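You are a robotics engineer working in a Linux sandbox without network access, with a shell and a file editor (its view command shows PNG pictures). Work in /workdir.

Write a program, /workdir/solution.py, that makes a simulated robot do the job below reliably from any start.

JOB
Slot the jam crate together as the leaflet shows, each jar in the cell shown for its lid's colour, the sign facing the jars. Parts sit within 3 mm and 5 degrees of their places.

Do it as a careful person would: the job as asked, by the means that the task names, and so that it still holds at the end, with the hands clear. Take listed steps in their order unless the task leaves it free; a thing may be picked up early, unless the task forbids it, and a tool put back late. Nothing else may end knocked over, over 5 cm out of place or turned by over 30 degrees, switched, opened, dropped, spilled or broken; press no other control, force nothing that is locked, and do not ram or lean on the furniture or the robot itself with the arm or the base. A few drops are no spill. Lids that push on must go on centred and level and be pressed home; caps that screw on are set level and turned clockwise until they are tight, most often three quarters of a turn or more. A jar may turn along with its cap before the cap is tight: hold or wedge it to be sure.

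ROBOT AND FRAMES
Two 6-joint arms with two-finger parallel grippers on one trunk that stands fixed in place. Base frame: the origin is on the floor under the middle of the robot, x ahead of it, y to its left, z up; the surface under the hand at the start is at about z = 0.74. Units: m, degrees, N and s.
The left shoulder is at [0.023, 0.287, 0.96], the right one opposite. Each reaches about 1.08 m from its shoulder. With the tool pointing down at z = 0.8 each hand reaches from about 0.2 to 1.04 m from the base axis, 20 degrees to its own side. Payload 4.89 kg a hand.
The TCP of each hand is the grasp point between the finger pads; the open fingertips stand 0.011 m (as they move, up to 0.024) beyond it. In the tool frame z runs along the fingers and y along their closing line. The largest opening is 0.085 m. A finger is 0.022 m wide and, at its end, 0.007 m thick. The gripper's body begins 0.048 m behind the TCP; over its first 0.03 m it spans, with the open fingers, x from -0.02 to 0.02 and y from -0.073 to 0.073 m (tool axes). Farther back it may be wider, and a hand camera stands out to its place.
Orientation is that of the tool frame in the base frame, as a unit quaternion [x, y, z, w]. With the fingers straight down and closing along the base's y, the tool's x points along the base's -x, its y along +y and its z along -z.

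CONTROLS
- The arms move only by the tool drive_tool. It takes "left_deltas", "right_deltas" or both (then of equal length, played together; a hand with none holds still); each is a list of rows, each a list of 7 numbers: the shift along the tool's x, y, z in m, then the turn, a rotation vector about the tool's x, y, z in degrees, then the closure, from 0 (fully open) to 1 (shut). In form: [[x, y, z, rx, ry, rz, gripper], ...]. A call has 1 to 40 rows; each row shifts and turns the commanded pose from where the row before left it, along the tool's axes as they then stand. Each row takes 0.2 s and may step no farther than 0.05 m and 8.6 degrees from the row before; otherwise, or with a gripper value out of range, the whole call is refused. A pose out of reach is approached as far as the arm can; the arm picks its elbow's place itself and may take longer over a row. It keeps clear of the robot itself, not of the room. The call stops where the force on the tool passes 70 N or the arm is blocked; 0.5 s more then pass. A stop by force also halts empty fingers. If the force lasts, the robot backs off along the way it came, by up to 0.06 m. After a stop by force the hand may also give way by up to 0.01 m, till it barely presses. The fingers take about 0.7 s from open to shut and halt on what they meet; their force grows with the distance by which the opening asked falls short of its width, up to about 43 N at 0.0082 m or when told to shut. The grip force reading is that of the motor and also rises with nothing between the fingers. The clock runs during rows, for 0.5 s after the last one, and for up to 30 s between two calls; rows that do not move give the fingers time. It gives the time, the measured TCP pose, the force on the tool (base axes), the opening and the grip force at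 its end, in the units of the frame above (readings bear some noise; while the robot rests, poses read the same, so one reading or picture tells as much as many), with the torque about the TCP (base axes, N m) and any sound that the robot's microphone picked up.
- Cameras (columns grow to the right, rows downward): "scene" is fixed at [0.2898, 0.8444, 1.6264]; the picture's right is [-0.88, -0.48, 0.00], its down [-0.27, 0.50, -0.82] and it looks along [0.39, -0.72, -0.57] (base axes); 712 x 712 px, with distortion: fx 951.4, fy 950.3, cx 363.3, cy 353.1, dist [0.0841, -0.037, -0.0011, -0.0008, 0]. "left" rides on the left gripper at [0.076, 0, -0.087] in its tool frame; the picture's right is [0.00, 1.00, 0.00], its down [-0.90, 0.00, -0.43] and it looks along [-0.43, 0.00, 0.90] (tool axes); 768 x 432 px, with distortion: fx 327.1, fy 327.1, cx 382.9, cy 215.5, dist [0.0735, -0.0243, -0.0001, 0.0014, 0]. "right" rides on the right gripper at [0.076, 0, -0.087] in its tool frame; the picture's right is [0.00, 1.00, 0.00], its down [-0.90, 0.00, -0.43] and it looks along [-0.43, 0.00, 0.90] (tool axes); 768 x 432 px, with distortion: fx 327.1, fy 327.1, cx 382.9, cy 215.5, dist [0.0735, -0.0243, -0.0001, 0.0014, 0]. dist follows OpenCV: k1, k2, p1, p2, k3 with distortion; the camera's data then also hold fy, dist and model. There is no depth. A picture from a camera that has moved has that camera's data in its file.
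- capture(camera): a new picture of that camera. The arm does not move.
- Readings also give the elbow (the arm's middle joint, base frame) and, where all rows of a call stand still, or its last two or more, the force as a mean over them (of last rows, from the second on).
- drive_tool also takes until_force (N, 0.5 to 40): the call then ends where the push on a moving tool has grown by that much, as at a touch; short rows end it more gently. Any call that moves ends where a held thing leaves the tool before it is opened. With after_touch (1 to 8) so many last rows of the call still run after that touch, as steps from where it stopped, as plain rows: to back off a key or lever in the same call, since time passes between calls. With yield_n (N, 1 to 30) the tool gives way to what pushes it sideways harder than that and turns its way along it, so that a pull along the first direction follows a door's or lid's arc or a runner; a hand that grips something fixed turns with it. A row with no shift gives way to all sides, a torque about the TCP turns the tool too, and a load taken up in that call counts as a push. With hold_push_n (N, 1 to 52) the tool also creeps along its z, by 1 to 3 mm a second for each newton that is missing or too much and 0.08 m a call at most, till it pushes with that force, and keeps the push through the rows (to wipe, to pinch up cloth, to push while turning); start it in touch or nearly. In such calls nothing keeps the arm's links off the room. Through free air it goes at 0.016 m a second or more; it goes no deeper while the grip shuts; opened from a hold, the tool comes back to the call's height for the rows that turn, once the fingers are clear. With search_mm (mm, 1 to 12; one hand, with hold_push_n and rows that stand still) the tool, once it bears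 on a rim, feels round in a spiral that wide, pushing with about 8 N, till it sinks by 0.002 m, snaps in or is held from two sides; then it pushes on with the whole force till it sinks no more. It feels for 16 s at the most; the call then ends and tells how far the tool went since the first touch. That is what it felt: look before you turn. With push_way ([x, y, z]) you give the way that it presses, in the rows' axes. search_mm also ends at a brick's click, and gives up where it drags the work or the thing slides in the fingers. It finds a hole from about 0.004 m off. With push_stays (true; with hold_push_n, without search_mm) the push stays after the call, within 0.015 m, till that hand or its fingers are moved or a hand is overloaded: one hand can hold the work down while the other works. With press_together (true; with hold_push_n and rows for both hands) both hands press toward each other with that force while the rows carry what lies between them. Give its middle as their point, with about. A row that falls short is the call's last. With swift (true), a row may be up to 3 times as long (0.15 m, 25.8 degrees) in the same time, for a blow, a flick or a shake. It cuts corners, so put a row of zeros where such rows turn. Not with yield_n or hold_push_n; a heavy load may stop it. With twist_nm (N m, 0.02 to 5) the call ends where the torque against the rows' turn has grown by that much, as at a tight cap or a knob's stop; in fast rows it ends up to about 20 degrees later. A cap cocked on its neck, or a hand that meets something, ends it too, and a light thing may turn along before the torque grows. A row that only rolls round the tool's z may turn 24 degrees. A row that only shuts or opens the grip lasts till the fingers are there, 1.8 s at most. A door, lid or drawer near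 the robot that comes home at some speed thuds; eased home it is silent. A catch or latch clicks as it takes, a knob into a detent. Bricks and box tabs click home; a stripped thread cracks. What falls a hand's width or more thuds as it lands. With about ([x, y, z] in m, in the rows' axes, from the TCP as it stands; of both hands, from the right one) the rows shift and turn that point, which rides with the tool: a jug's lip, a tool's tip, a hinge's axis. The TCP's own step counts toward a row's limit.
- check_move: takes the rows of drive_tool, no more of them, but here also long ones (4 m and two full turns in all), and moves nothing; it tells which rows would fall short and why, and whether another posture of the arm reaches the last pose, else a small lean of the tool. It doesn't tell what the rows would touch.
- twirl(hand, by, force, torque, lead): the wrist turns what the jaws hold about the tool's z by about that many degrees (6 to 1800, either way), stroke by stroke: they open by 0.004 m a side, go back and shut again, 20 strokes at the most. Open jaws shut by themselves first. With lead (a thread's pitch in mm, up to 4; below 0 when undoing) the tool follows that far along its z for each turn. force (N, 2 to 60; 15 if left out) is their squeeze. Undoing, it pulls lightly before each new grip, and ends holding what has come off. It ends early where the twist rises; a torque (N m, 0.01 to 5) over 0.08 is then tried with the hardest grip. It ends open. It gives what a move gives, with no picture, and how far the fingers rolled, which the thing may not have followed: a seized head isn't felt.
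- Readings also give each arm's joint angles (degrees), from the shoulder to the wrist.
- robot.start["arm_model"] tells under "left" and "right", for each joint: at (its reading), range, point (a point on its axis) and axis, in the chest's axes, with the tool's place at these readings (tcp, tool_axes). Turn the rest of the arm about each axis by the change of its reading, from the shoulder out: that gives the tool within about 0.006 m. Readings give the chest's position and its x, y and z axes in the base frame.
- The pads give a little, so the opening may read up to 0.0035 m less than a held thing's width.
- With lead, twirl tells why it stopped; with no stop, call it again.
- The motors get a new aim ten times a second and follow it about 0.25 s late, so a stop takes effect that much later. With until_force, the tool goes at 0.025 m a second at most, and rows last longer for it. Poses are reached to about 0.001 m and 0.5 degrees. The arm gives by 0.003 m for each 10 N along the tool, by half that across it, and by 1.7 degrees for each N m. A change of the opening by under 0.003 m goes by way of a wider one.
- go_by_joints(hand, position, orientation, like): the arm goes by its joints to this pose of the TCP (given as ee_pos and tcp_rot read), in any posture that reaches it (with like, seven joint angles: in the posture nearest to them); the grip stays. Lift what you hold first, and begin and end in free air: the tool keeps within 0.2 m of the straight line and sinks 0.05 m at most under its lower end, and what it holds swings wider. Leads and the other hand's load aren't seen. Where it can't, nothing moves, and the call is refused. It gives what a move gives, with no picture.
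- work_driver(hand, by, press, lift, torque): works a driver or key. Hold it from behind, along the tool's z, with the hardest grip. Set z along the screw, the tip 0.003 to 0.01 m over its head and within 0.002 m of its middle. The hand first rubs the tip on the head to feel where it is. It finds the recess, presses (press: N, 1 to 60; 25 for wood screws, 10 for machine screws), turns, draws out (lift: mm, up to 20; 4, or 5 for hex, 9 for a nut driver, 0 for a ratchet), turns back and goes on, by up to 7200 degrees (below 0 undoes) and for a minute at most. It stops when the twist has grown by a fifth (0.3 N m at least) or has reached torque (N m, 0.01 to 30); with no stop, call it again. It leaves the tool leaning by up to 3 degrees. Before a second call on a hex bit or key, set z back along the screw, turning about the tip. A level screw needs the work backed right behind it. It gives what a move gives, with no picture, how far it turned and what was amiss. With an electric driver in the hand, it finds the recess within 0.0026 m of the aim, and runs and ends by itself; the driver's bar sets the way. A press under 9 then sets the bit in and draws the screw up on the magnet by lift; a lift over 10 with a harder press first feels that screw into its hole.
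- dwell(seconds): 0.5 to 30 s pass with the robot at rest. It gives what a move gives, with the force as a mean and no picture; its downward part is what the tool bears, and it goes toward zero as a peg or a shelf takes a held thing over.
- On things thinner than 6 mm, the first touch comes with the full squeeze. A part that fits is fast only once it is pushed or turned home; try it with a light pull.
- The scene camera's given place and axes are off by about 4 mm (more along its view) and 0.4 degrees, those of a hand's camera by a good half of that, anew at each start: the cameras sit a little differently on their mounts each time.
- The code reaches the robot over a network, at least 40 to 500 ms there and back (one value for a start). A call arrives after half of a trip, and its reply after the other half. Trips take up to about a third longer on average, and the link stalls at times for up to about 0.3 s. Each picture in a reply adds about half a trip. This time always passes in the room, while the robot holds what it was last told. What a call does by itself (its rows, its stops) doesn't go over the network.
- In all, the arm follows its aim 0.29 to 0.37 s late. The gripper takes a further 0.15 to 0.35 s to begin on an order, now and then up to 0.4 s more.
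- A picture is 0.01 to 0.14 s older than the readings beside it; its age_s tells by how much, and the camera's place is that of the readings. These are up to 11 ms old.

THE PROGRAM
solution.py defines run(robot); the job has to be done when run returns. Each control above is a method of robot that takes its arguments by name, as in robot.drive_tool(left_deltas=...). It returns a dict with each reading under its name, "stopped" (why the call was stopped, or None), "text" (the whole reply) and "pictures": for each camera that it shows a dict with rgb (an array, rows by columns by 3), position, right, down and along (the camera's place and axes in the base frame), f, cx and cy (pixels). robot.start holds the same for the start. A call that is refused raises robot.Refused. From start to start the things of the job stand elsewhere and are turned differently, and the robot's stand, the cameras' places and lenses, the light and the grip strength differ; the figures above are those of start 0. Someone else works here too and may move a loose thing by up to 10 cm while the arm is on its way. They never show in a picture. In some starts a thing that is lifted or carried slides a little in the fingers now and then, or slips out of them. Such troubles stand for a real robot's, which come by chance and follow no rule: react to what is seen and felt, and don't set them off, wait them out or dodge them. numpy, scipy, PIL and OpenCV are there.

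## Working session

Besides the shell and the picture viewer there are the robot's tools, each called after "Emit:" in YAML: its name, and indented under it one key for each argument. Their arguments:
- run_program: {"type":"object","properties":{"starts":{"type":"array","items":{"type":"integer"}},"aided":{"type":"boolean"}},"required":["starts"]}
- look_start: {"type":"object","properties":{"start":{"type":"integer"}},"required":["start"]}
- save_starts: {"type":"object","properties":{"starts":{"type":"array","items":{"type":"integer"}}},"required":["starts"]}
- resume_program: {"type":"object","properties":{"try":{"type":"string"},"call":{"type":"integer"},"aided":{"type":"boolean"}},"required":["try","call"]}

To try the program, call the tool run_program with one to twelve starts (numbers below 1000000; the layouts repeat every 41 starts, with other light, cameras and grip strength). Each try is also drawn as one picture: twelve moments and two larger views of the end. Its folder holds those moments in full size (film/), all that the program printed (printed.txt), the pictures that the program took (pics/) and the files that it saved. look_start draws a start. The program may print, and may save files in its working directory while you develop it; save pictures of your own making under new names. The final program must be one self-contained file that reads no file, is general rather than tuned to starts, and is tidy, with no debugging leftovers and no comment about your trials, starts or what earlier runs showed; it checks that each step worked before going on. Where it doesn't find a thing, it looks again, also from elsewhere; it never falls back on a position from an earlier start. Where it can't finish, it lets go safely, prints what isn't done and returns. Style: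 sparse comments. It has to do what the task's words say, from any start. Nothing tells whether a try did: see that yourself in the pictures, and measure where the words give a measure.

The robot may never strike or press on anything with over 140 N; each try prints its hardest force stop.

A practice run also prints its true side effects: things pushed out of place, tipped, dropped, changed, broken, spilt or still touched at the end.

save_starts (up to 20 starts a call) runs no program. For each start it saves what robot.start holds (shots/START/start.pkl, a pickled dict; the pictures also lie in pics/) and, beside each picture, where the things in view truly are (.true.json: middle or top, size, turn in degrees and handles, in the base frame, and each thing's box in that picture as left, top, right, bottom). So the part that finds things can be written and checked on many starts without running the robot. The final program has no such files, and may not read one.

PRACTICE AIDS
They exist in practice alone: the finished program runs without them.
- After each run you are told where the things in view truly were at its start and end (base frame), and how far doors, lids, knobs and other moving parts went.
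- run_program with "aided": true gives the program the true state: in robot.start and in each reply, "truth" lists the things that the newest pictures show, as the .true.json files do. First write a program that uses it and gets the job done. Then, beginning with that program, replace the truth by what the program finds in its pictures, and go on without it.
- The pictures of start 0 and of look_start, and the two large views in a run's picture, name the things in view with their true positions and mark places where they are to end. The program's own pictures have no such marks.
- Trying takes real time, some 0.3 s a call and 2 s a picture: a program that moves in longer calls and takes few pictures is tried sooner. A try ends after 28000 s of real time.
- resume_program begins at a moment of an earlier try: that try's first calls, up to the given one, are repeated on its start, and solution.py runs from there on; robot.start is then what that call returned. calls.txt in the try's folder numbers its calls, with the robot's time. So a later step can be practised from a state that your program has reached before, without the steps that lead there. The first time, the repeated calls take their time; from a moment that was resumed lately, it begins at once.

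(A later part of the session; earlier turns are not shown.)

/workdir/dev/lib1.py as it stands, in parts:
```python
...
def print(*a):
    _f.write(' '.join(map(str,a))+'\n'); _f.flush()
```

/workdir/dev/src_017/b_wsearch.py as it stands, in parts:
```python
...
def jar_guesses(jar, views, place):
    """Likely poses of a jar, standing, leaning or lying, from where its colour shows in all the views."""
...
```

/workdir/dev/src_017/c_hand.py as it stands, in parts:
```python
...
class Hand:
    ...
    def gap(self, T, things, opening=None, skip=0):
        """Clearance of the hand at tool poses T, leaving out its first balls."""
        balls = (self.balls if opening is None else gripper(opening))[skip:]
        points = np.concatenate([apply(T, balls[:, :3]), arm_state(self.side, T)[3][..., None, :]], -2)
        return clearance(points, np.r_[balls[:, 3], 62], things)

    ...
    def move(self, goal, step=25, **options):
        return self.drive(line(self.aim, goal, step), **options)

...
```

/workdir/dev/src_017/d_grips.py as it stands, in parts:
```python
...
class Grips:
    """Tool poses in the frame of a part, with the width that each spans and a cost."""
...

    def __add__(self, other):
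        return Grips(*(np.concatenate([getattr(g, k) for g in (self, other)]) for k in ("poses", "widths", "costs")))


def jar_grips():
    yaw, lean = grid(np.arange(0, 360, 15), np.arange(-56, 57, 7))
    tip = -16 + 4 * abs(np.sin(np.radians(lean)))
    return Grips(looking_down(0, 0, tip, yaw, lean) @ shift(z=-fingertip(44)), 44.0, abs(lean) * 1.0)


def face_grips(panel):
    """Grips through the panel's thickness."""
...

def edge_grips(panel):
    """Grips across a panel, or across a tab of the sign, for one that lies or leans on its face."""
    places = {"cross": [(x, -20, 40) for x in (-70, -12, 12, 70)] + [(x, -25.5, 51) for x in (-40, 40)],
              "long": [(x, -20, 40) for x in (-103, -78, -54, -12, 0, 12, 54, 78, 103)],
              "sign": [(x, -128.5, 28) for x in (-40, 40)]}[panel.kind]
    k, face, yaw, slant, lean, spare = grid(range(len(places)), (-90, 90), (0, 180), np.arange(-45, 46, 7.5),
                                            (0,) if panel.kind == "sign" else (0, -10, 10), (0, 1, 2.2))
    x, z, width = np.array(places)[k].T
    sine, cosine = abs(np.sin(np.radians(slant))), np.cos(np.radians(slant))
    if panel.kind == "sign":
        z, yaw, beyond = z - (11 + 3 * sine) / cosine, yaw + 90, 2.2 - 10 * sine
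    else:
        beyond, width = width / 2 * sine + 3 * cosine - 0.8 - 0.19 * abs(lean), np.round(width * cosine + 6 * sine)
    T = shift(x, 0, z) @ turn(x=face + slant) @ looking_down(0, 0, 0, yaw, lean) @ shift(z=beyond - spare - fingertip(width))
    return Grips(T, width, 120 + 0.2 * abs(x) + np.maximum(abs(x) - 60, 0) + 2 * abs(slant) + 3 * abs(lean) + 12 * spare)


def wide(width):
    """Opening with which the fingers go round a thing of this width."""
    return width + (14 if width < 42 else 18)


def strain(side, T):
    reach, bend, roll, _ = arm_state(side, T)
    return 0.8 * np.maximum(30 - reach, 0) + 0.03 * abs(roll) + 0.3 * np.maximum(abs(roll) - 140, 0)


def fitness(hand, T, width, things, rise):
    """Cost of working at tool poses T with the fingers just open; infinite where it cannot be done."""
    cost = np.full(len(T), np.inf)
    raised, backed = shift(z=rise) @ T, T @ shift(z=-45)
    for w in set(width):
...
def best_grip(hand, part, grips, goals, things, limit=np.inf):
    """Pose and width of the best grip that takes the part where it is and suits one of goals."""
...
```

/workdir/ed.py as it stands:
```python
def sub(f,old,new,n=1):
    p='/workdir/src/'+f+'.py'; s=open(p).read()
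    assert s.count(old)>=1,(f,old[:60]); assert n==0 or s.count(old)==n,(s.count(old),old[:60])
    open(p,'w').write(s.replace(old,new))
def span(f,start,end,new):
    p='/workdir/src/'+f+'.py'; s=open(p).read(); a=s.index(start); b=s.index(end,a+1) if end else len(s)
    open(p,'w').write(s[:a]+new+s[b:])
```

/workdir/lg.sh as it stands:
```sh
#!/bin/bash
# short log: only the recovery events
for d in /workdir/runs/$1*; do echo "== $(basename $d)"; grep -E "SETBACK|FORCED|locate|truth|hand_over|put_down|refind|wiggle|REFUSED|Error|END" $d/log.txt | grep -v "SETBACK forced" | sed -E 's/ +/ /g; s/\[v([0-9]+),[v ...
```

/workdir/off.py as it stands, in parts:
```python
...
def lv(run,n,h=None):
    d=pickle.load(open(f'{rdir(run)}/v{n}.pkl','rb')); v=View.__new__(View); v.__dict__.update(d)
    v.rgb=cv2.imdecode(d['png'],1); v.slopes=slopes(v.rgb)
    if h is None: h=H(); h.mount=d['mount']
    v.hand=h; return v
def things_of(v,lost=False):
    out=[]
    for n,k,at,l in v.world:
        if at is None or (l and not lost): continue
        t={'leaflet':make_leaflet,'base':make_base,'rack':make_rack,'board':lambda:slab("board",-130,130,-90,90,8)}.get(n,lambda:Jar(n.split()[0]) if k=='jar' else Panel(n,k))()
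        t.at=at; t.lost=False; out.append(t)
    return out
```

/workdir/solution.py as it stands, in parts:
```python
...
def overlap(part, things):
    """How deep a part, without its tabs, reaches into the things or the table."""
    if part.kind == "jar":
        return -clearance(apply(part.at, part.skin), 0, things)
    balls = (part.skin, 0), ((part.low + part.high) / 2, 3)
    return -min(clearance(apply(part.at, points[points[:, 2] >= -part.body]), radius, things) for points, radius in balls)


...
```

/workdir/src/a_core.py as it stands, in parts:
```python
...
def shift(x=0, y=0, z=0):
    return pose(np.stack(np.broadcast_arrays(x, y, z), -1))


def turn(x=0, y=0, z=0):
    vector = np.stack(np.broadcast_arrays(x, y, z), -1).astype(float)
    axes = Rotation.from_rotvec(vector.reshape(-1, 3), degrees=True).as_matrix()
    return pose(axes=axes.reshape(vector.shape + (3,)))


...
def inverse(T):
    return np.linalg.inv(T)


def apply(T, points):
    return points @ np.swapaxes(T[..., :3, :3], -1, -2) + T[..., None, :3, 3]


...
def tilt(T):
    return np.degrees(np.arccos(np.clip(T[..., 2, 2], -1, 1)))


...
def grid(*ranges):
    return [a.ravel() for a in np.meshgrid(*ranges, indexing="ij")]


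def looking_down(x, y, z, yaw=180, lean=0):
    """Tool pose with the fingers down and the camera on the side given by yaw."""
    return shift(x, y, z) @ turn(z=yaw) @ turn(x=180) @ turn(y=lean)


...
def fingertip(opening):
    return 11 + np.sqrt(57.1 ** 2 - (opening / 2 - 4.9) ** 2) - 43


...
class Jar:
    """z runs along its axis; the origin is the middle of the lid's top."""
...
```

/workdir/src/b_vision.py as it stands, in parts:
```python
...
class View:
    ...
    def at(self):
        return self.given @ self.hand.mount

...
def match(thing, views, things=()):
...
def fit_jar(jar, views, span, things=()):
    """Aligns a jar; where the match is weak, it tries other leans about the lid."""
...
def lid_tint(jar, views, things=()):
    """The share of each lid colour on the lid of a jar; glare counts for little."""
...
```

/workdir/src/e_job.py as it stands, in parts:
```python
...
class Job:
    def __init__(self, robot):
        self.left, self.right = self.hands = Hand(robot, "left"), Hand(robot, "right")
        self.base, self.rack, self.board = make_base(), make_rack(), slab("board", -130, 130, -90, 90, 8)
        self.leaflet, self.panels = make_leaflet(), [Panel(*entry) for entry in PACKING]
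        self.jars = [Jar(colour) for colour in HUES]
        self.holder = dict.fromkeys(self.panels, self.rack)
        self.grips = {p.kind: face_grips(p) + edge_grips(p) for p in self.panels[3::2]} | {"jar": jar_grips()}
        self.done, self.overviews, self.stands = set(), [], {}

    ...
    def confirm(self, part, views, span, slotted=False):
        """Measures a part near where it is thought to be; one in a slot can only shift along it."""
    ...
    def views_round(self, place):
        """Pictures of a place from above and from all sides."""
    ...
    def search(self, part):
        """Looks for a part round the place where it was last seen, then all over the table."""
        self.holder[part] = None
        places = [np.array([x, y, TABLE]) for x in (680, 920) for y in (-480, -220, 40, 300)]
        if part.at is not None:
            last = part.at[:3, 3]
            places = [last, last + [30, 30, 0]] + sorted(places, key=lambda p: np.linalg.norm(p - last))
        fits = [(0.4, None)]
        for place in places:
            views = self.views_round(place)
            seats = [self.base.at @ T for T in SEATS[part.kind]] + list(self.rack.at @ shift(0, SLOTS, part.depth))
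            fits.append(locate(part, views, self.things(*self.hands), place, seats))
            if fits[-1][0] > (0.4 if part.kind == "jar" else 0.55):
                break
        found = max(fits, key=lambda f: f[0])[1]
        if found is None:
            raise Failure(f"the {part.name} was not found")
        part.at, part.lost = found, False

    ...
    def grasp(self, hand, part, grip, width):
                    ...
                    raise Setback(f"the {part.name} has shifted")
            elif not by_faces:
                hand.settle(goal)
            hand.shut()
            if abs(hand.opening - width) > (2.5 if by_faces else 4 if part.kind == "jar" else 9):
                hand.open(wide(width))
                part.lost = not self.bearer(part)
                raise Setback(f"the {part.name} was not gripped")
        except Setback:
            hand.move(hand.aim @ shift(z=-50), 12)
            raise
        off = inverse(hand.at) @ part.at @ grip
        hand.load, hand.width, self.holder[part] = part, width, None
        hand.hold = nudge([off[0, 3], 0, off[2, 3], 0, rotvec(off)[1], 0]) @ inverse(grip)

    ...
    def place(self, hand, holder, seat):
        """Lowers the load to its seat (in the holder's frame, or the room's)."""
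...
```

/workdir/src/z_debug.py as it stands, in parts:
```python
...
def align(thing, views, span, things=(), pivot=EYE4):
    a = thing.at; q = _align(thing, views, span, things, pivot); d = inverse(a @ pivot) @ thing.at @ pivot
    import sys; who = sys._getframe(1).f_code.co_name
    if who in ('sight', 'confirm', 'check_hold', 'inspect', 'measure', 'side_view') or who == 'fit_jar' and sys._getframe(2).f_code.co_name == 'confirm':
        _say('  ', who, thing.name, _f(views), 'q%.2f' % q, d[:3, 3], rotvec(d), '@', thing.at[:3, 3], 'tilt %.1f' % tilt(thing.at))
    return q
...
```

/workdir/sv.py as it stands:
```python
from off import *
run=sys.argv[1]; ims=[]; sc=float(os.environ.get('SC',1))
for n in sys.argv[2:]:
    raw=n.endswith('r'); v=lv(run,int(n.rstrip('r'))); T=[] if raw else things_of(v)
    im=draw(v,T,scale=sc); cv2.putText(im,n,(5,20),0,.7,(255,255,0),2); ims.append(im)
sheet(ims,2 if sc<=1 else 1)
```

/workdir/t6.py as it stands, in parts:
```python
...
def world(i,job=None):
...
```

```bash
cd /workdir && ./lg.sh 018
```

```text
== 018_start1
 1  146 360.9 FORCED DROP long divider <[875.2 325.3 860.6] [ 0. 0. -87.2]>
 1  161 388.2 locate long divider v49.. True q0.78 [875.7 307.3 778.9] tilt 9.8 pitch -9.7 head -86
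 1  161 388.2 truth 0.98 long divider [0.88,0.31,0.78] 10 -87.00
 1  212 512.0 FORCED DROP side <[887.1 78.9 864.8] [ -0.1 -0.1 -89.8]>
 1  228 545.9 locate side v69.. True q0.86 [888.3 78.6 771.5] tilt 0.1 pitch 0.1 head -90
 1  228 545.9 truth 0.73 crate side [0.89,0.08,0.77] 0 -90.00
 1  369 850.7 END cpu 127 pics 115
== 018_start11
 1  51 161.9 wiggle left hand [0.2 1. 0. ]
 1  89 241.5 FORCED DROP short divider <[763.8 19.9 849.5] [ -0.1 -0.1 -24.6]>
 1  105 283.8 locate short divider v31.. True q0.73 [753.2 -8.6 755.3] tilt 89.7 pitch 0.2 head -23
 1  105 283.8 truth 0.53 short divider [0.75,-0.01,0.76] 90 -23.00
 1  113 311.9 hand_over left hand base A(2, 4, 4)
 1  173 447.2 FORCED DROP sign <[851.4 250.9 959. ] [ -0. 0. -90.6]>
 1  188 476.0 locate sign v54.. True q0.75 [937.5 240.3 772.1] tilt 114.0 pitch 0.5 head -92
 1  188 476.0 truth 0.56 crate sign [0.94,0.24,0.77] 114 -92.00
 1  197 512.6 SETBACK the sign was not gripped
 1  210 548.9 locate sign v60.. True q0.80 [938.5 242.3 771.6] tilt 113.6 pitch 0.7 head -93
 1  210 548.9 truth 1.44 crate sign [0.94,0.24,0.77] 114 -93.00
 1  219 586.0 SETBACK the sign was not gripped
 1  232 622.5 locate sign v66.. True q0.73 [945.4 243.7 769.7] tilt 112.8 pitch -0.4 head -90
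 1  232 622.5 truth 0.83 crate sign [0.94,0.24,0.77] 113 -90.00
 1  241 658.2 SETBACK the sign was not gripped
 1  254 688.2 locate sign v72.. True q0.76 [948.8 247.8 768.9] tilt 112.2 pitch -0.4 head -90
 1  254 688.2 truth 1.14 crate sign [0.95,0.25,0.77] 112 -90.00
 1  263 723.0 SETBACK the sign was not gripped
 1  276 755.7 locate sign v78.. True q0.81 [951. 248.3 768.6] tilt 111.8 pitch -0.3 head -91
 1  276 755.7 truth 1.69 crate sign [0.95,0.25,0.77] 112 -90.00
 1  285 789.7 SETBACK the sign was not gripped
 1  298 822.5 locate sign v84.. True q0.78 [955.2 250.9 768. ] tilt 111.0 pitch -0.3 head -91
 1  298 822.5 truth 0.95 crate sign [0.95,0.25,0.77] 111 -90.00
 1  307 856.0 SETBACK the sign was not gripped
 1  320 889.3 locate sign v90.. True q0.78 [957.8 252.7 767.4] tilt 110.6 pitch -0.3 head -91
 1  320 889.3 truth 1.12 crate sign [0.96,0.25,0.77] 111 -90.00
 1  329 923.2 SETBACK the sign was not gripped
 1  342 956.5 locate sign v96.. True q0.82 [962.1 255.8 763.9] tilt 107.3 pitch -0.3 head -90
 1  342 956.5 truth 1.60 crate sign [0.96,0.26,0.76] 107 -90.00
 1  351 993.2 SETBACK the sign was not gripped
 1  364 1024.6 locate sign v102.. True q0.82 [962.1 255.9 763.5] tilt 107.3 pitch -0.3 head -91
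 1  364 1024.6 truth 1.50 crate sign [0.96,0.26,0.76] 107 -90.00
 1  373 1062.0 SETBACK the sign was not gripped
 1  386 1096.3 locate sign v108.. True q0.84 [961.9 255.9 763.4] tilt 107.2 pitch -0.3 head -91
 1  386 1096.3 truth 1.35 crate sign [0.96,0.26,0.76] 107 -90.00
 1  395 1134.8 SETBACK the sign was not gripped
 1  408 1169.3 locate sign v114.. True q0.83 [962. 256. 763.7] tilt 107.3 pitch -0.3 head -91
 1  408 1169.3 truth 1.59 crate sign [0.96,0.26,0.76] 107 -90.00
 1  417 1207.9 SETBACK the sign was not gripped
 1  430 1242.6 locate sign v120.. True q0.83 [962.1 255.8 763.3] tilt 107.2 pitch -0.3 head -91
== 018_start7
 1  43 148.3 FORCED DROP end <[708.8 297.8 883.6] [ -0.2 -0.3 -113.4]>
 1  58 176.9 locate end v17.. True q0.65 [627.1 305. 747.4] tilt 82.4 pitch -1.2 head -99
 1  58 176.9 truth 1.12 crate end [0.63,0.30,0.75] 82 -98.00
 1  67 211.6 SETBACK the end was not gripped
 1  80 236.4 locate end v23.. True q0.75 [623.8 261.5 742.8] tilt 89.7 pitch -0.2 head -90
 1  80 236.4 truth 1.54 crate end [0.62,0.26,0.74] 90 -90.00
 1  89 278.1 hand_over left hand base A(2, 4, 4)
 1  135 382.8 wiggle left hand [-0.1 -1. 0. ]
 1  193 497.4 FORCED DROP sign <[938.2 351. 942.8] [ 0.1 -0.1 -89.4]>
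 1  208 527.9 locate sign v60.. True q0.74 [939. 352.2 817.4] tilt 0.3 pitch -0.1 head -89
 1  208 527.9 truth 0.44 crate sign [0.94,0.35,0.82] 0 -89.00
 1  310 754.6 FORCED DROP green jar <[ 803.8 -364. 845.6] [ -9.5 -44.1 5.3]>
 1  326 787.0 locate green jar v97.. False q0.37 [838.9 47.9 792.4] tilt 6.2 pitch -2.5 head -0
 1  326 787.0 truth 197.03 bilberry taster jar [0.83,-0.15,0.79] 0 -82.00
 1  338 833.9 locate green jar v102.. False q0.40 [ 812.8 -365.6 786.7] tilt 5.2 pitch 5.0 head 0
 1  338 833.9 truth 13.92 gooseberry taster jar [0.82,-0.37,0.79] 31 66.00
 1  350 888.4 locate green jar v107.. False q0.34 [ 812.4 -358.9 786.9] tilt 11.4 pitch -5.5 head -47
 1  350 888.4 truth 16.73 gooseberry taster jar [0.82,-0.37,0.79] 31 66.00
 1  362 938.5 locate green jar v112.. False q0.35 [ 811.3 -357.4 789.4] tilt 14.8 pitch 2.0 head -8
 1  362 938.5 truth 17.72 gooseberry taster jar [0.82,-0.37,0.79] 31 66.00
 1  374 996.4 locate green jar v117.. False q0.00 [ 830.4 -368.3 818.8] tilt 45.1 pitch 43.2 head 11
 1  374 996.4 truth 26.36 gooseberry taster jar [0.82,-0.37,0.79] 31 66.00
 1  386 1047.4 locate green jar v122.. False q0.20 [775.5 -18.1 781.7] tilt 93.3 pitch -86.7 head 88
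 1  386 1047.4 truth 122.34 apricot taster jar [0.72,-0.13,0.79] 0 166.00
 1  402 1123.6 locate green jar v127.. False q0.00 [ 834.2 -148.1 784.8] tilt 0.6 pitch 0.2 head 0
 1  402 1123.6 truth 1.68 bilberry taster jar [0.83,-0.15,0.79] 0 -82.00
 1  414 1177.3 locate green jar v132.. False q0.00 [ 830.4 -368.3 818.8] tilt 45.1 pitch 43.2 head 11
 1  414 1177.3 truth 26.36 gooseberry taster jar [0.82,-0.37,0.79] 31 66.00
 1  426 1227.5 locate green jar v137.. False q0.15 [856.3 135.8 777.8] tilt 90.4 pitch -89.6 head -54
 1  426 1227.5 truth 285.68 bilberry taster jar [0.83,-0.15,0.79] 0 -82.00
 1  438 1271.0 locate green jar v142.. False q0.08 [751.1 138.7 785. ] tilt 94.0 pitch -86.0 head 62
 1  438 1271.0 truth 266.72 apricot taster jar [0.72,-0.13,0.79] 0 166.00
 1  439 1295.7 END cpu 365 pics 147
```

```bash
cd /workdir && python sv.py 018_start7 97r 98r 99r 100r 101r 102r && cp view/a.png view/b.png && python sv.py 018_start11 54r 55r 56r 59 65 119; grep -n "grasp" runs/018_start11/log.txt | sed -n 8,14p; sed -n '/ 188 /,/ 198 /p' runs/018_start11/log.txt | cut -c1-200
```

```text
155: 188  476.0  grasp left hand sign <[ -40.   -23.9 -147.1] [-58.1  58.1  75.7]> 28.00
166: 210  548.9  grasp left hand sign <[  40.   -23.9 -147.1] [-58.1  58.1  75.7]> 28.00
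178: 232  622.5  grasp left hand sign <[ -40.   -23.9 -147.1] [-58.1  58.1  75.7]> 28.00
189: 254  688.2  grasp left hand sign <[ -40.   -23.9 -147.1] [-58.1  58.1  75.7]> 28.00
200: 276  755.7  grasp left hand sign <[ -40.   -23.9 -147.1] [-58.1  58.1  75.7]> 28.00
211: 298  822.5  grasp left hand sign <[ -40.   -23.9 -147.1] [-58.1  58.1  75.7]> 28.00
222: 320  889.3  grasp left hand sign <[ -40.   -23.9 -147.1] [-58.1  58.1  75.7]> 28.00
 188  476.0      sight rack [v54,v55,v56,v57,v58] q0.59 [ 0.4 -0.1  0. ] [0. 0. 0.] @ [801.6 250.9 748. ] tilt 0.0
 188  476.0      slide 0.0
 188  476.0      slide 0.0
 188  476.0      slide -0.0
 188  476.0      locate sign [v54,v55,v56,v57,v58] True q0.75 [937.5 240.3 772.1] tilt 114.0 pitch 0.5 head -92
 188  476.0       truth 0.56 crate sign [0.94,0.24,0.77] 114 -92.00
 188  476.0  grasp left hand sign <[ -40.   -23.9 -147.1] [-58.1  58.1  75.7]> 28.00
 191  502.0      confirm sign [v59] q0.81 [ 0.3  0.  -0.2] [-0.  0. -0.] @ [1000.3  237.6  744.1] tilt 114.0
 193  506.3      drive left 9 {'until_force': 6} [877.2 282.6 825.9] F [0.3, -0.3, 0.3] w 0.0416 
 197  512.6   SETBACK the sign was not gripped
 197  512.6  search sign
 210  548.9      sight rack [v60,v61,v62,v63,v64] q0.49 [-0.9  0.1  0. ] [0. 0. 0.] @ [801.7 251.8 748. ] tilt 0.0
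 210  548.9      slide 0.0
 210  548.9      slide 0.0
 210  548.9      slide 0.0
 210  548.9      locate sign [v60,v61,v62,v63,v64] True q0.80 [938.5 242.3 771.6] tilt 113.6 pitch 0.7 head -93
 210  548.9       truth 1.44 crate sign [0.94,0.24,0.77] 114 -93.00
 210  548.9  grasp left hand sign <[  40.   -23.9 -147.1] [-58.1  58.1  75.7]> 28.00
 213  574.8      confirm sign [v65] q0.77 [1.2 0.  0.4] [-0.   0.1 -0. ] @ [1001.9  237.7  743.9] tilt 113.6
 215  579.0      drive left 9 {'until_force': 6} [875.2 205.3 825.1] F [0.1, -0.5, -0.3] w 0.0415 
 217  582.4      drive left 1 {} [875.1 205.2 825. ] F [-0.3, 0.4, 0.1] w 0.0 stopped in row 1 (left hand): the held thing left the tool; the comman
 219  586.0   SETBACK the sign was not gripped
 219  586.0  search sign
 232  622.5      sight rack [v66,v67,v68,v69,v70] q0.52 [ 0.1 -0.1  0. ] [ 0.  0. -0.] @ [801.7 251.7 748. ] tilt 0.0
 232  622.5      slide 0.0
 232  622.5      slide 0.0
 232  622.5      slide 0.0
 232  622.5      locate sign [v66,v67,v68,v69,v70] True q0.73 [945.4 243.7 769.7] tilt 112.8 pitch -0.4 head -90
 232  622.5       truth 0.83 crate sign [0.94,0.24,0.77] 113 -90.00
 232  622.5  grasp left hand sign <[ -40.   -23.9 -147.1] [-58.1  58.1  75.7]> 28.00
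 235  647.3      confirm sign [v71] q0.74 [ 0.9 -0.  -0.6] [-0.  0. -0.] @ [1008.4  242.5  743.2] tilt 112.8
 237  651.7      drive left 9 {'until_force': 6} [882.  283.  822.7] F [0.3, 0.3, -0.5] w 0.0419 
 241  658.2   SETBACK the sign was not gripped
 241  658.2  search sign
 254  688.2      sight rack [v72,v73,v74,v75,v76] q0.52 [0. 0. 0.] [0. 0. 0.] @ [801.7 251.7 748. ] tilt 0.0
 254  688.2      slide 0.0
 254  688.2      slide -0.0
 254  688.2      slide -0.0
 254  688.2      locate sign [v72,v73,v74,v75,v76] True q0.76 [948.8 247.8 768.9] tilt 112.2 pitch -0.4 head -90
 254  688.2       truth 1.14 crate sign [0.95,0.25,0.77] 112 -90.00
 254  688.2  grasp left hand sign <[ -40.   -23.9 -147.1] [-58.1  58.1  75.7]> 28.00
 257  712.4      confirm sign [v77] q0.79 [ 1.1 -0.  -0.5] [-0.   0.1 -0. ] @ [1012.2  246.3  743.1] tilt 112.2
 259  716.6      drive left 9 {'until_force': 6} [885.8 287.9 820.8] F [0.3, -0.2, -0.2] w 0.0414 
 263  723.0   SETBACK the sign was not gripped
 263  723.0  search sign
 276  755.7      sight rack [v78,v79,v80,v81,v82] q0.53 [-0.2 -0.   0. ] [ 0.   0.  -0.1] @ [801.6 251.9 748. ] tilt 0.0
 276  755.7      slide 0.0
 276  755.7      slide 0.0
 276  755.7      slide 0.0
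 276  755.7      locate sign [v78,v79,v80,v81,v82] True q0.81 [951.  248.3 768.6] tilt 111.8 pitch -0.3 head -91
 276  755.7       truth 1.69 crate sign [0.95,0.25,0.77] 112 -90.00
 276  755.7  grasp left hand sign <[ -40.   -23.9 -147.1] [-58.1  58.1  75.7]> 28.00
 279  778.9      confirm sign [v83] q0.79 [ 1.2  0.  -0.5] [-0.   0.1  0. ] @ [1014.6  246.7  743.1] tilt 111.8
 281  783.2      drive left 9 {'until_force': 6} [887.  287.8 820.2] F [0.4, 0.0, 0.1] w 0.0416 
 285  789.7   SETBACK the sign was not gripped
 285  789.7  search sign
 298  822.5      sight rack [v84,v85,v86,v87,v88] q0.55 [-0.   0.1  0. ] [0. 0. 0.] @ [801.7 251.9 748. ] tilt 0.0
 298  822.5      slide 0.0
 298  822.5      slide -0.0
 298  822.5      slide 0.0
 298  822.5      locate sign [v84,v85,v86,v87,v88] True q0.78 [955.2 250.9 768. ] tilt 111.0 pitch -0.3 head -91
 298  822.5       truth 0.95 crate sign [0.95,0.25,0.77] 111 -90.00
 298  822.5  grasp left hand sign <[ -40.   -23.9 -147.1] [-58.1  58.1  75.7]> 28.00
 301  845.0      confirm sign [v89] q0.78 [ 1.1  0.  -0.9] [0.  0.1 0. ] @ [1018.8  249.4  743.5] tilt 111.0
 303  849.2      drive left 9 {'until_force': 6} [890.3 290.5 818. ] F [-0.2, -0.2, -0.4] w 0.0414 
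 307  856.0   SETBACK the sign was not gripped
 307  856.0  search sign
 320  889.3      sight rack [v90,v91,v92,v93,v94] q0.57 [ 0.  -0.2  0. ] [ 0.  0. -0.] @ [801.5 251.9 748. ] tilt 0.0
 320  889.3      slide 0.0
 320  889.3      slide -0.0
 320  889.3      slide 0.0
 320  889.3      locate sign [v90,v91,v92,v93,v94] True q0.78 [957.8 252.7 767.4] tilt 110.6 pitch -0.3 head -91
 320  889.3       truth 1.12 crate sign [0.96,0.25,0.77] 111 -90.00
 320  889.3  grasp left hand sign <[ -40.   -23.9 -147.1] [-58.1  58.1  75.7]> 28.00
 323  912.4      confirm sign [v95] q0.77 [ 0.8  0.  -0.5] [0. 0. 0.] @ [1021.9  251.5  743.3] tilt 110.6
 325  916.6      drive left 9 {'until_force': 6} [892.6 292.9 817.9] F [-0.2, -0.2, 0.2] w 0.042 
 329  923.2   SETBACK the sign was not gripped
 329  923.2  search sign
 342  956.5      slide 0.0
 342  956.5      slide 0.0
 342  956.5      slide 0.0
 342  956.5      locate sign [v96,v97,v98,v99,v100] True q0.82 [962.1 255.8 763.9] tilt 107.3 pitch -0.3 head -90
 342  956.5       truth 1.60 crate sign [0.96,0.26,0.76] 107 -90.00
 342  956.5  grasp left hand sign <[ -40.   -23.5 -156.5] [-46.7  46.7  80.9]> 28.00
 345  981.7      confirm sign [v101] q0.81 [ 0.9  0.  -1.6] [-0.   0.1 -0. ] @ [1026.4  254.5  743.8] tilt 107.3
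 347  986.1      drive left 9 {'until_force': 6} [884.5 295.9 813.6] F [-0.3, -0.3, -0.4] w 0.0414 
 351  993.2   SETBACK the sign was not gripped
 351  993.2  search sign
 364 1024.6      slide 0.0
 364 1024.6      slide 0.0
 364 1024.6      slide 0.0
 364 1024.6      locate sign [v102,v103,v104,v105,v106] True q0.82 [962.1 255.9 763.5] tilt 107.3 pitch -0.3 head -91
 364 1024.6       truth 1.50 crate sign [0.96,0.26,0.76] 107 -90.00
 364 1024.6  grasp left hand sign <[ -40.   -24.4 -157. ] [-46.7  46.7  80.9]> 28.00
 367 1051.3      confirm sign [v107] q0.83 [ 1.3  0.  -0.5] [0.  0.1 0. ] @ [1027.6  254.1  743.1] tilt 107.3
 369 1055.6      drive left 9 {'until_force': 6} [885.6 295.  813.6] F [-0.3, 0.4, 0.0] w 0.0415 
 373 1062.0   SETBACK the sign was not gripped
 373 1062.0  search sign
 386 1096.3      slide 0.0
 386 1096.3      slide 0.0
 386 1096.3      slide 0.0
 386 1096.3      locate sign [v108,v109,v110,v111,v112] True q0.84 [961.9 255.9 763.4] tilt 107.2 pitch -0.3 head -91
 386 1096.3       truth 1.35 crate sign [0.96,0.26,0.76] 107 -90.00
 386 1096.3  grasp left hand sign <[ -40.   -24.4 -157. ] [-46.7  46.7  80.9]> 28.00
 389 1123.6      confirm sign [v113] q0.84 [ 1.3  0.  -0.1] [-0.   0.1 -0. ] @ [1027.7  254.1  743. ] tilt 107.2
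 391 1127.9      drive left 9 {'until_force': 6} [884.9 294.6 813.4] F [0.7, -0.6, -0.4] w 0.0421 
 395 1134.8   SETBACK the sign was not gripped
 395 1134.8  search sign
 408 1169.3      slide 0.0
 408 1169.3      slide 0.0
 408 1169.3      slide 0.0
 408 1169.3      locate sign [v114,v115,v116,v117,v118] True q0.83 [962.  256.  763.7] tilt 107.3 pitch -0.3 head -91
 408 1169.3       truth 1.59 crate sign [0.96,0.26,0.76] 107 -90.00
 408 1169.3  grasp left hand sign <[ -40.   -23.5 -156.5] [-46.7  46.7  80.9]> 28.00
 411 1196.7      confirm sign [v119] q0.84 [ 1.3 -0.  -0.6] [ 0.   0.1 -0. ] @ [1027.4  254.2  743.3] tilt 107.3
 413 1201.0      drive left 9 {'until_force': 6} [885.4 295.8 813. ] F [-0.4, -0.2, 0.2] w 0.0424 
 417 1207.9   SETBACK the sign was not gripped
 417 1207.9  search sign
 430 1242.6      slide 0.0
 430 1242.6      slide 0.0
 430 1242.6      slide 0.0
 430 1242.6      locate sign [v120,v121,v122,v123,v124] True q0.83 [962.1 255.8 763.3] tilt 107.2 pitch -0.3 head -91
 430 1242.6       truth 1.44 crate sign [0.96,0.26,0.76] 107 -90.00
 430 1242.6  grasp left hand sign <[ -40.   -24.4 -157. ] [-46.7  46.7  80.9]> 28.00
 433 1270.2      confirm sign [v125] q0.83 [ 1.   0.  -0.3] [0. 0. 0.] @ [1027.8  254.3  743. ] tilt 107.2
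 435 1274.5      drive left 9 {'until_force': 6} [884.9 295.5 812.4] F [0.1, 0.2, -0.6] w 0.042 
 439 1280.9   SETBACK the sign was not gripped
 439 1280.9  search sign
 452 1315.1      slide 0.0
 452 1315.1      slide 0.0
 452 1315.1      slide 0.0
 452 1315.1      locate sign [v126,v127,v128,v129,v130] True q0.84 [961.9 255.8 763.1] tilt 107.2 pitch -0.3 head -91
 452 1315.1       truth 1.25 crate sign [0.96,0.26,0.76] 107 -90.00
 452 1315.1  grasp left hand sign <[ -40.   -24.4 -157. ] [-46.7  46.7  80.9]> 28.00
 455 1341.7      confirm sign [v131] q0.82 [ 0.9 -0.   0.2] [ 0. -0. -0.] @ [1028.   254.4  742.7] tilt 107.2
 457 1346.0      drive left 9 {'until_force': 6} [885.3 295.4 812.1] F [0.3, 0.0, 0.1] w 0.042 
 461 1352.3   SETBACK the sign was not gripped
 462 1357.4 END cpu 273 pics 132
```

View /workdir/view/b.png

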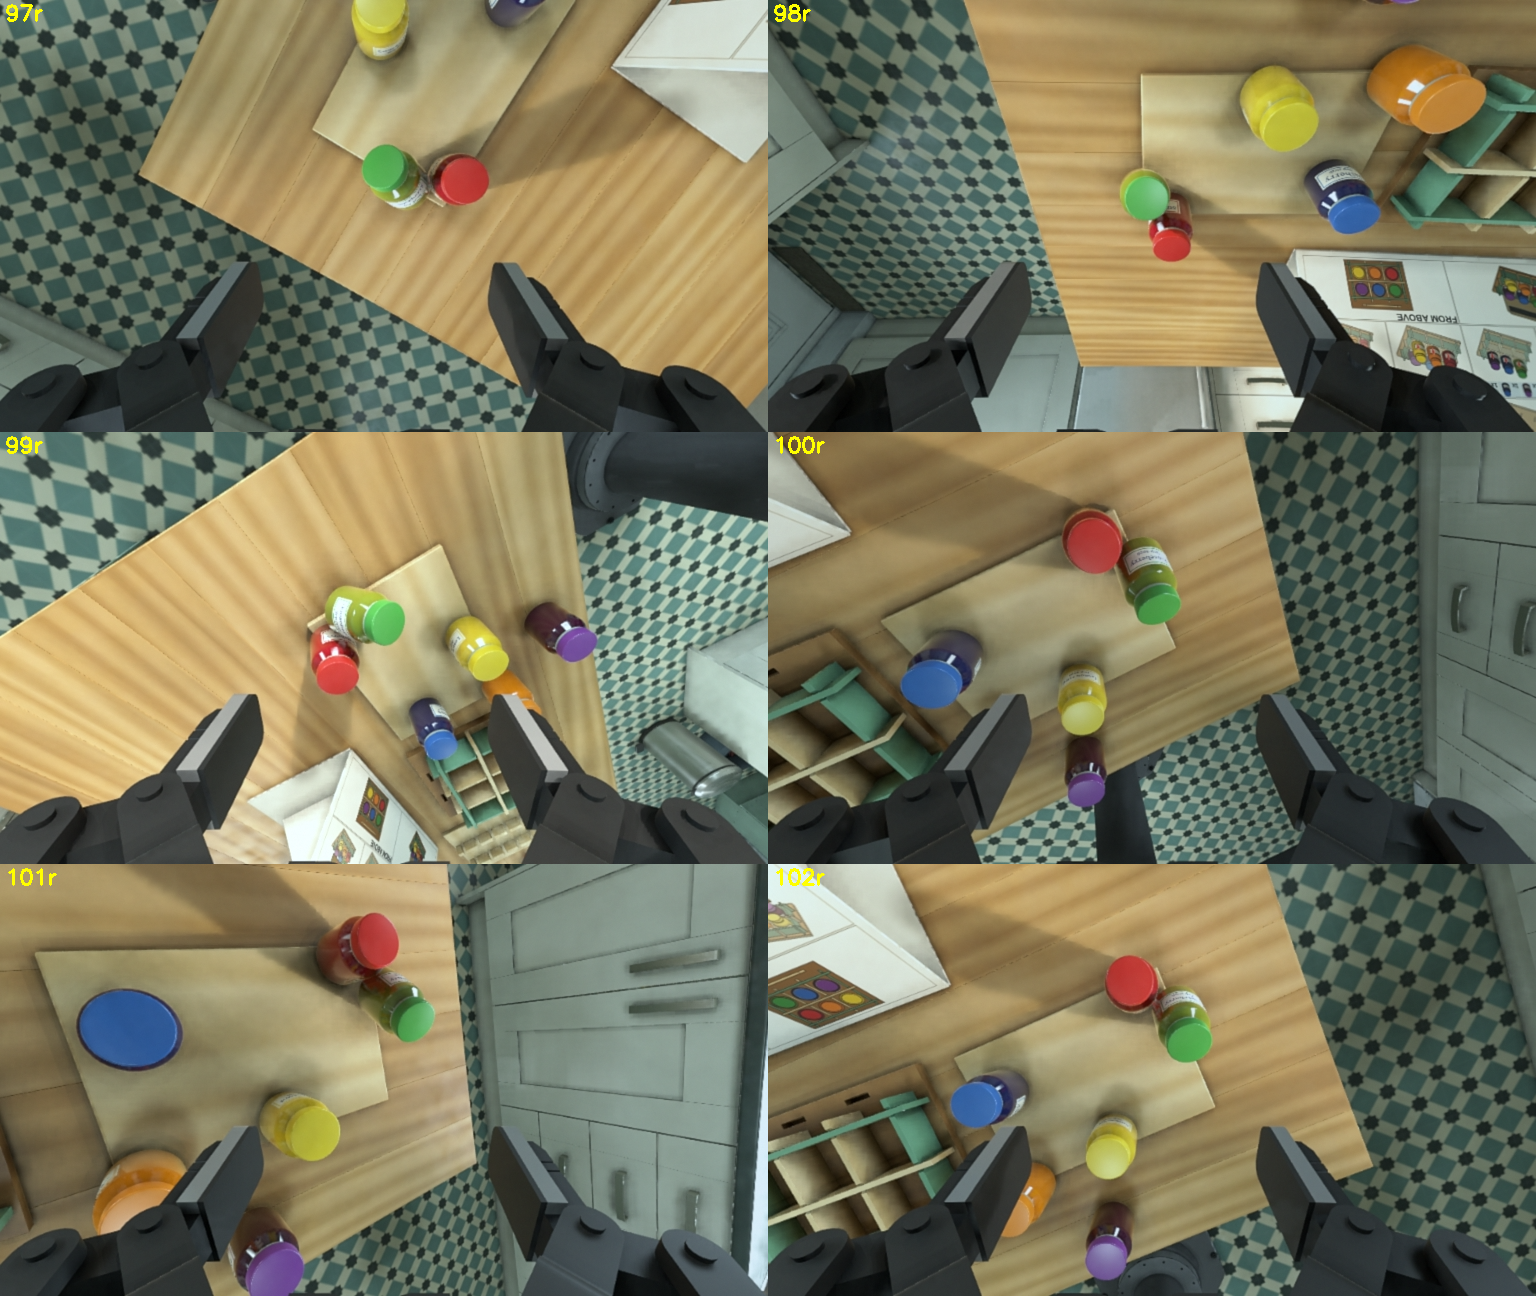

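View /workdir/view/a.png

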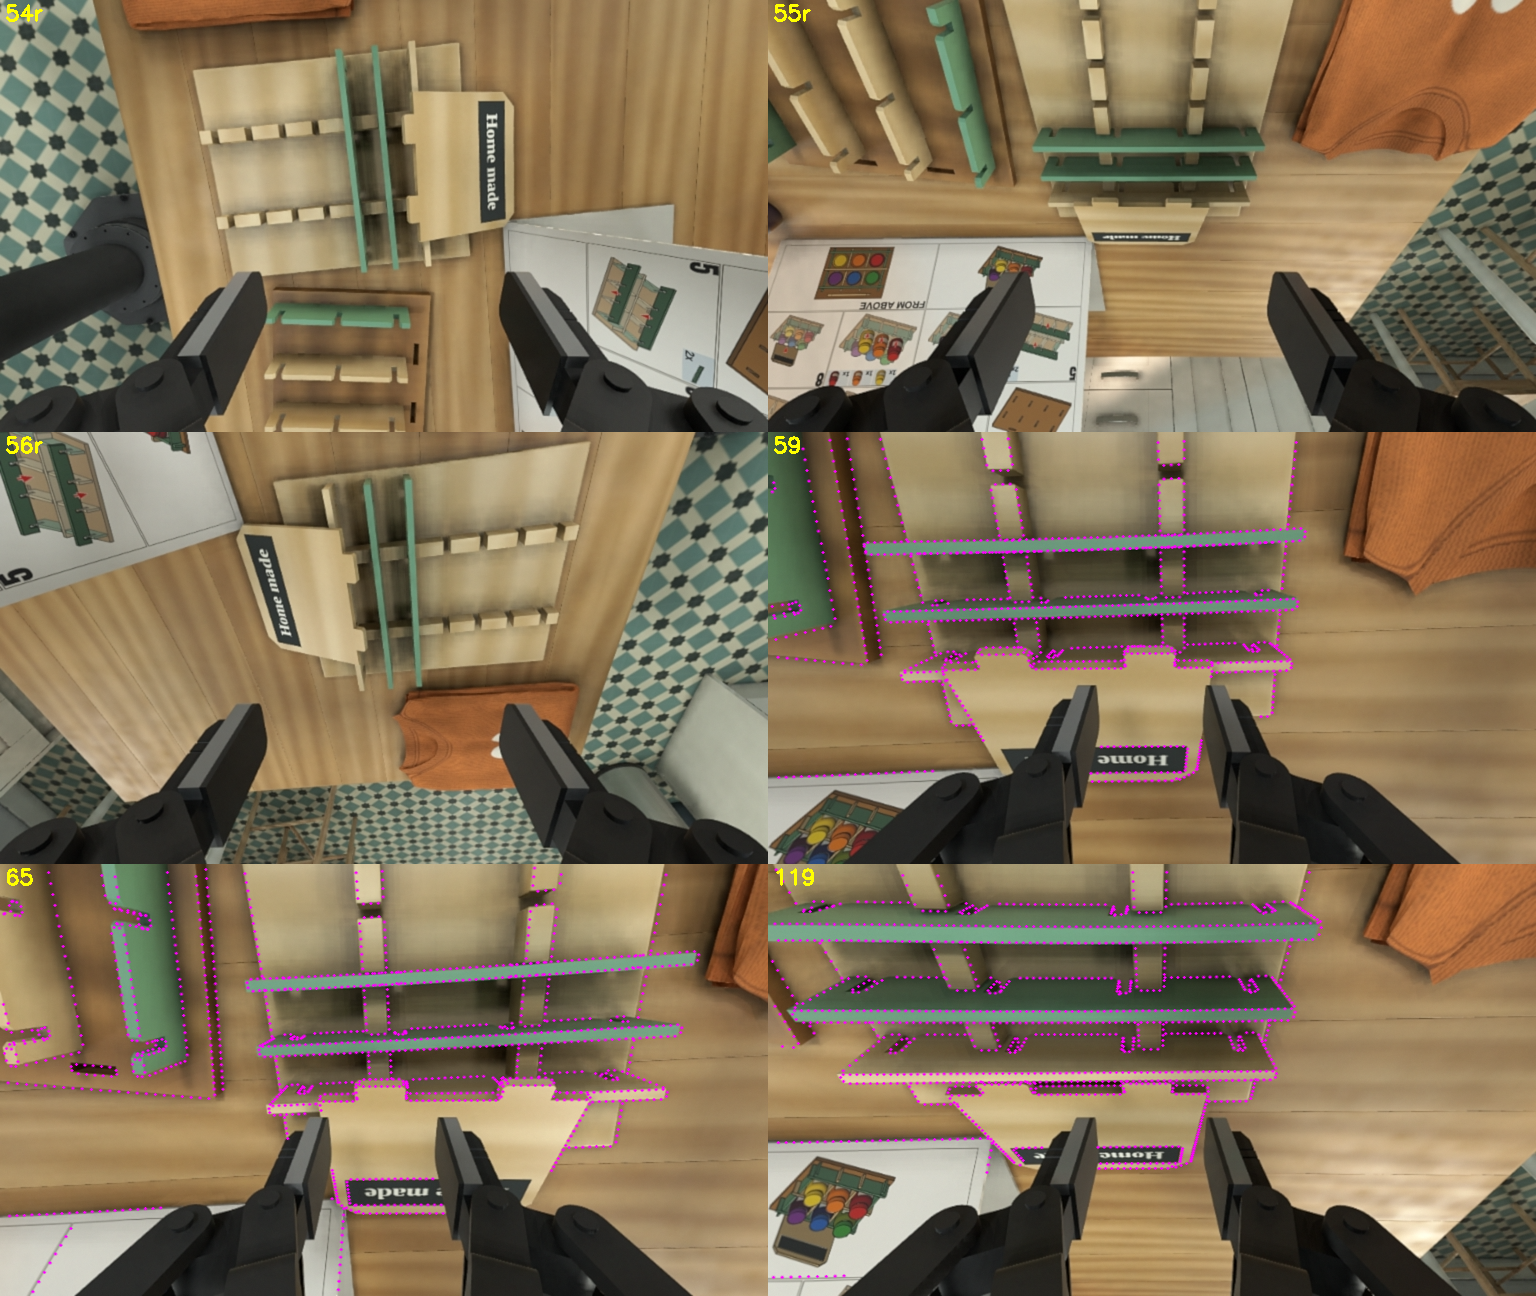

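```bash
cd /workdir && cat > t29.py <<'E'
from off import *
V=[lv('018_start7',n) for n in range(97,102)]; th=things_of(V[-1])
j=Jar('green'); place=np.array([803.8,-364,845.6])
red=[t for t in th if t.name=='red jar'][0]; print(red.at[:3,3], match(red,V,th))
for rep in range(2):
    res=[]
    for g in jar_guesses(j,V,place):
        j.at=g; q=align(j,V,(12,12,12,15,15,0),th,shift(z=-38)); res.append((q,overlap(j,th),lid_tint(j,V,th)['green'],apply(j.at,np.array([[0,0,-38.]]))[0],tilt(j.at)))
    for r in sorted(res,key=lambda r:-r[0])[:4]: print(r)
    print(fit_jar(red,V,(10,10,3,4,4,0),th),red.at[:3,3],tilt(red.at))
E
python t29.py | sed 's/np.float64//g'
```

```text
[ 876.07 -338.69  822.93] 0.21346759552242034
((0.6428761388670675), (7.979388301690776), (0.9727006452503028), array([ 825.78, -368.14,  793.75]), (32.452440856540726))
((0.6406914773723233), (8.67618222287582), (0.981380119367882), array([ 825.56, -368.  ,  793.71]), (31.552304802103414))
((0.4418023901738954), (3.764676008622587), (0.9481537322082171), array([ 818.56, -367.98,  787.8 ]), (14.541531271415893))
((0.42183446208297914), (8.526352818299955), (0.987075061901756), array([ 821.82, -361.79,  789.34]), (22.27736886222202))
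0.6328719075434336 [ 881.71 -336.81  823.53] 0.5883003019587442
((0.6362605209675034), (1.980359172660826), (0.9759068206688504), array([ 825.68, -368.09,  793.8 ]), (31.978587168333597))
((0.6356218498723958), (2.3082882449577973), (0.981380119367882), array([ 825.59, -368.  ,  793.71]), (31.57729415083146))
((0.440365817577756), (3.7539618842827167), (0.9475666846080524), array([ 818.6 , -367.95,  787.8 ]), (14.528909436111617))
((0.3992645605991255), (3.5487041647162414), (0.9621447981884761), array([ 821.69, -359.69,  787.47]), (22.29162650918208))
0.6326397058586274 [ 881.68 -336.88  823.52] 0.6723233472065419
```

```bash
cd /workdir && python - <<'E'
from ed import *
sub('e_job','''            views = self.views_round(place)
            seats =''','''            views = self.views_round(place)
            for jar in self.jars:
                if not jar.lost and np.linalg.norm(jar.at[:2, 3] - place[:2]) < 130:
                    with contextlib.suppress(Setback):
                        self.confirm(jar, views, (12, 12, 3, 4, 4, 0))
            seats =''')
span('d_grips','def edge_grips(panel):','def wide(width):','''def edge_grips(panel):
    """Grips across a panel, for one that lies or leans on its face."""
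    if panel.kind == "cross":
        places = [(x, -20, 40) for x in (-70, -12, 12, 70)] + [(x, -25.5, 51) for x in (-40, 40)]
    else:
        places = [(x, -20, 40) for x in (-103, -78, -54, -12, 0, 12, 54, 78, 103)]
    k, face, yaw, slant, lean, short = grid(range(len(places)), (-90, 90), (0, 180), np.arange(-45, 46, 7.5),
                                            (0, -10, 10), (-4, 0, 1, 2.2))
    x, z, width = np.array(places)[k].T
    sine, cosine = abs(np.sin(np.radians(slant))), np.cos(np.radians(slant))
    beyond = width / 2 * sine + 3 * cosine - 0.8 - 0.19 * abs(lean) - short
    width = np.round(width * cosine + 6 * sine)
    T = shift(x, 0, z) @ turn(x=face + slant) @ looking_down(0, 0, 0, yaw, lean) @ shift(z=beyond - fingertip(width))
    cost = 130 + 0.2 * abs(x) + np.maximum(abs(x) - 60, 0) + 2 * abs(slant) + 3 * abs(lean) + 12 * np.maximum(short, -0.8)
    return Grips(T, width, cost)


def tab_grips(sign):
    """Grips across a tab, for a sign that lies or leans on its face."""
    x, face, yaw, slant, beyond = grid((-40, 40), (-90, 90), (90, 270), np.arange(-45, 46, 7.5), (0, 1.2, 2.2, 5, 8, 12))
    sine, cosine = abs(np.sin(np.radians(slant))), np.cos(np.radians(slant))
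    T = shift(x, 0, -sign.body - 1.5 - (11 + 3 * sine) / cosine) @ turn(x=face + slant) @ looking_down(0, 0, 0, yaw)
    T = T @ shift(z=beyond - 10 * sine - fingertip(28))
    y, z = grid(np.arange(-2.5, 3), np.arange(-8.5, 0) - sign.body)
    flank = apply(inverse(T), np.c_[0 * y, y, z])
    covered = ((abs(flank[..., 0]) < 11) & (flank[..., 2] < fingertip(28))).mean(1)
    good = covered > 0.33
    return Grips(T[good], 28.0, (120 + 0.5 * abs(slant) + 120 * (1 - covered) + beyond)[good])


''')
sub('e_job','''        self.grips = {p.kind: face_grips(p) + edge_grips(p) for p in self.panels[3::2]} | {"jar": jar_grips()}
''','''        self.grips = {p.kind: face_grips(p) + (tab_grips if p.kind == "sign" else edge_grips)(p) for p in self.panels[3::2]}
        self.grips["jar"] = jar_grips()
''')
sub('d_grips','''    def __add__(self, other):''','''    def shunning(self, grip):
        """The same grips, those like the given one made dearer."""
        alike = np.linalg.norm((self.poses - grip)[:, :3] * [25, 25, 25, 1], axis=(1, 2)) < 9
        return Grips(self.poses, self.widths, self.costs + 40 * alike)

    def __add__(self, other):''')
sub('e_job','''        except Setback:
            hand.move(hand.aim @ shift(z=-50), 12)
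            raise
''','''        except Setback:
            if not by_faces and part.kind != "jar":
                self.grips[part.kind] = self.grips[part.kind].shunning(grip)
            hand.move(hand.aim @ shift(z=-50), 12)
            raise
''')
E
cat > t30.py <<'E'
from off import *
import t6
J,r=t6.world(11)
g=tab_grips(J.panels[7]); print(len(g.costs),g.costs[[0,-1]])
for run,n,name in [('018_start11',59,'sign'),('018_start11',119,'sign'),('016_start77',50,'sign'),('012_start9',50,'sign'),('018_start7',22,'end'),('018_start7',28,'end'),('012_start9',66,'long divider')]:
    v=lv(run,n); th=things_of(v,True); c=[t for t in th if t.name==name]; part=max(c,key=lambda t:abs(t.at[2,1])); th.remove(part)
    for h in J.hands:
        t=time.time(); G,w=best_grip(h,part,J.grips[part.kind],None,th)
        if G is None: print(run,n,h.side,None); continue
        k=np.argmin(np.abs(J.grips[part.kind].poses-G).sum((1,2))); T=part.at@G
        print(run,n,h.side,'tilt %.0f'%tilt(part.at),G[:3,3],'cost %.0f'%J.grips[part.kind].costs[k],'tool z',T[:3,2],'tip',(G@shift(z=fingertip(w)))[:3,3],'gap %.1f'%h.gap(T,th,w),'%.1fs'%(time.time()-t))
E
python t30.py; grep -n " 58 \| 67 " -A3 runs/018_start7/log.txt | cut -c1-200 | head -20
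```

```text
408 [151.67 214.5 ]
018_start11 59 left tilt 114 [ -40.    -18.31 -145.6 ] cost 167 tool z [-0.16 -0.   -0.99] tip [ -40.      5.23 -139.29] gap 9.0 0.2s
018_start11 59 right None
018_start11 119 left None
018_start11 119 right None
016_start77 50 left tilt 90 [  40.     22.17 -139.5 ] cost 164 tool z [-0. -0. -1.] tip [  40.    -2.2 -139.5] gap 1.5 0.3s
016_start77 50 right tilt 90 [  40.     22.42 -127.46] cost 194 tool z [ 0.61 -0.03 -0.8 ] tip [  40.      3.08 -142.3 ] gap 1.8 0.1s
012_start9 50 left tilt 104 [  40.     19.37 -139.5 ] cost 152 tool z [ 0.24  0.   -0.97] tip [  40.    -5.  -139.5] gap 7.9 0.4s
012_start9 50 right None
018_start7 22 left tilt 82 [-40.   -19.05 -25.5 ] cost 138 tool z [ 0.13  0.   -0.99] tip [-40.    2.2 -25.5] gap 1.7 0.3s
018_start7 22 right tilt 82 [ 40.   -19.05 -25.5 ] cost 138 tool z [ 0.13  0.   -0.99] tip [ 40.    2.2 -25.5] gap 0.3 0.1s
018_start7 28 left tilt 90 [-12.   -20.87 -20.  ] cost 132 tool z [ 0.01  0.   -1.  ] tip [-12.    2.2 -20. ] gap 0.5 0.3s
018_start7 28 right tilt 90 [ 12.   -20.87 -20.  ] cost 132 tool z [ 0.01  0.   -1.  ] tip [ 12.    2.2 -20. ] gap 0.4 0.1s
012_start9 66 left tilt 90 [103.   -14.16 -21.86] cost 199 tool z [ 0.14  0.   -0.99] tip [103.     8.71 -18.85] gap 16.7 1.1s
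012_start9 66 right tilt 90 [105.06  -9.25 -27.1 ] cost 299 tool z [ 0.6   0.19 -0.78] tip [100.94   9.26 -12.89] gap 4.8 0.0s
20:  58  176.9      sight rack [v17,v18,v19,v20,v21] q0.61 [-0.8  1.3  0. ] [ 0.  0. -0.] @ [801.6 350.2 748. ] tilt 0.0
21:  58  176.9      slide 0.0
22:  58  176.9      slide 0.0
23:  58  176.9      slide -0.0
24:  58  176.9      locate end [v17,v18,v19,v20,v21] True q0.65 [627.1 305.  747.4] tilt 82.4 pitch -1.2 head -99
25:  58  176.9       truth 1.12 crate end [0.63,0.30,0.75] 82 -98.00
26:  58  176.9  grasp left hand end <[-40.  -19.1 -25.5] [-90.  -0.  -0.]> 51.00
27-  61  200.4      confirm end [v22] q0.72 [ 0.9  0.  -0.2] [-0.   0.1 -0. ] @ [651.8 300.3 750.7] tilt 82.4
28-  63  204.5      drive left 9 {'until_force': 6} [630.  344.6 766.5] F [-0.3, -0.6, 0.2] w 0.069 
29:  67  211.6   SETBACK the end was not gripped
30:  67  211.6  search end
31-  80  236.4      sight rack [v23,v24,v25,v26,v27] q0.38 [1.9 5.4 0. ] [0.  0.  1.2] @ [807.  348.2 748. ] tilt 0.0
32-  80  236.4      sight rack [v23,v24,v25,v26,v27] q0.69 [ 1.9 11.6  0. ] [0.  0.  1.2] @ [813.2 348.1 748. ] tilt 0.0
33-  80  236.4      slide 0.0
```

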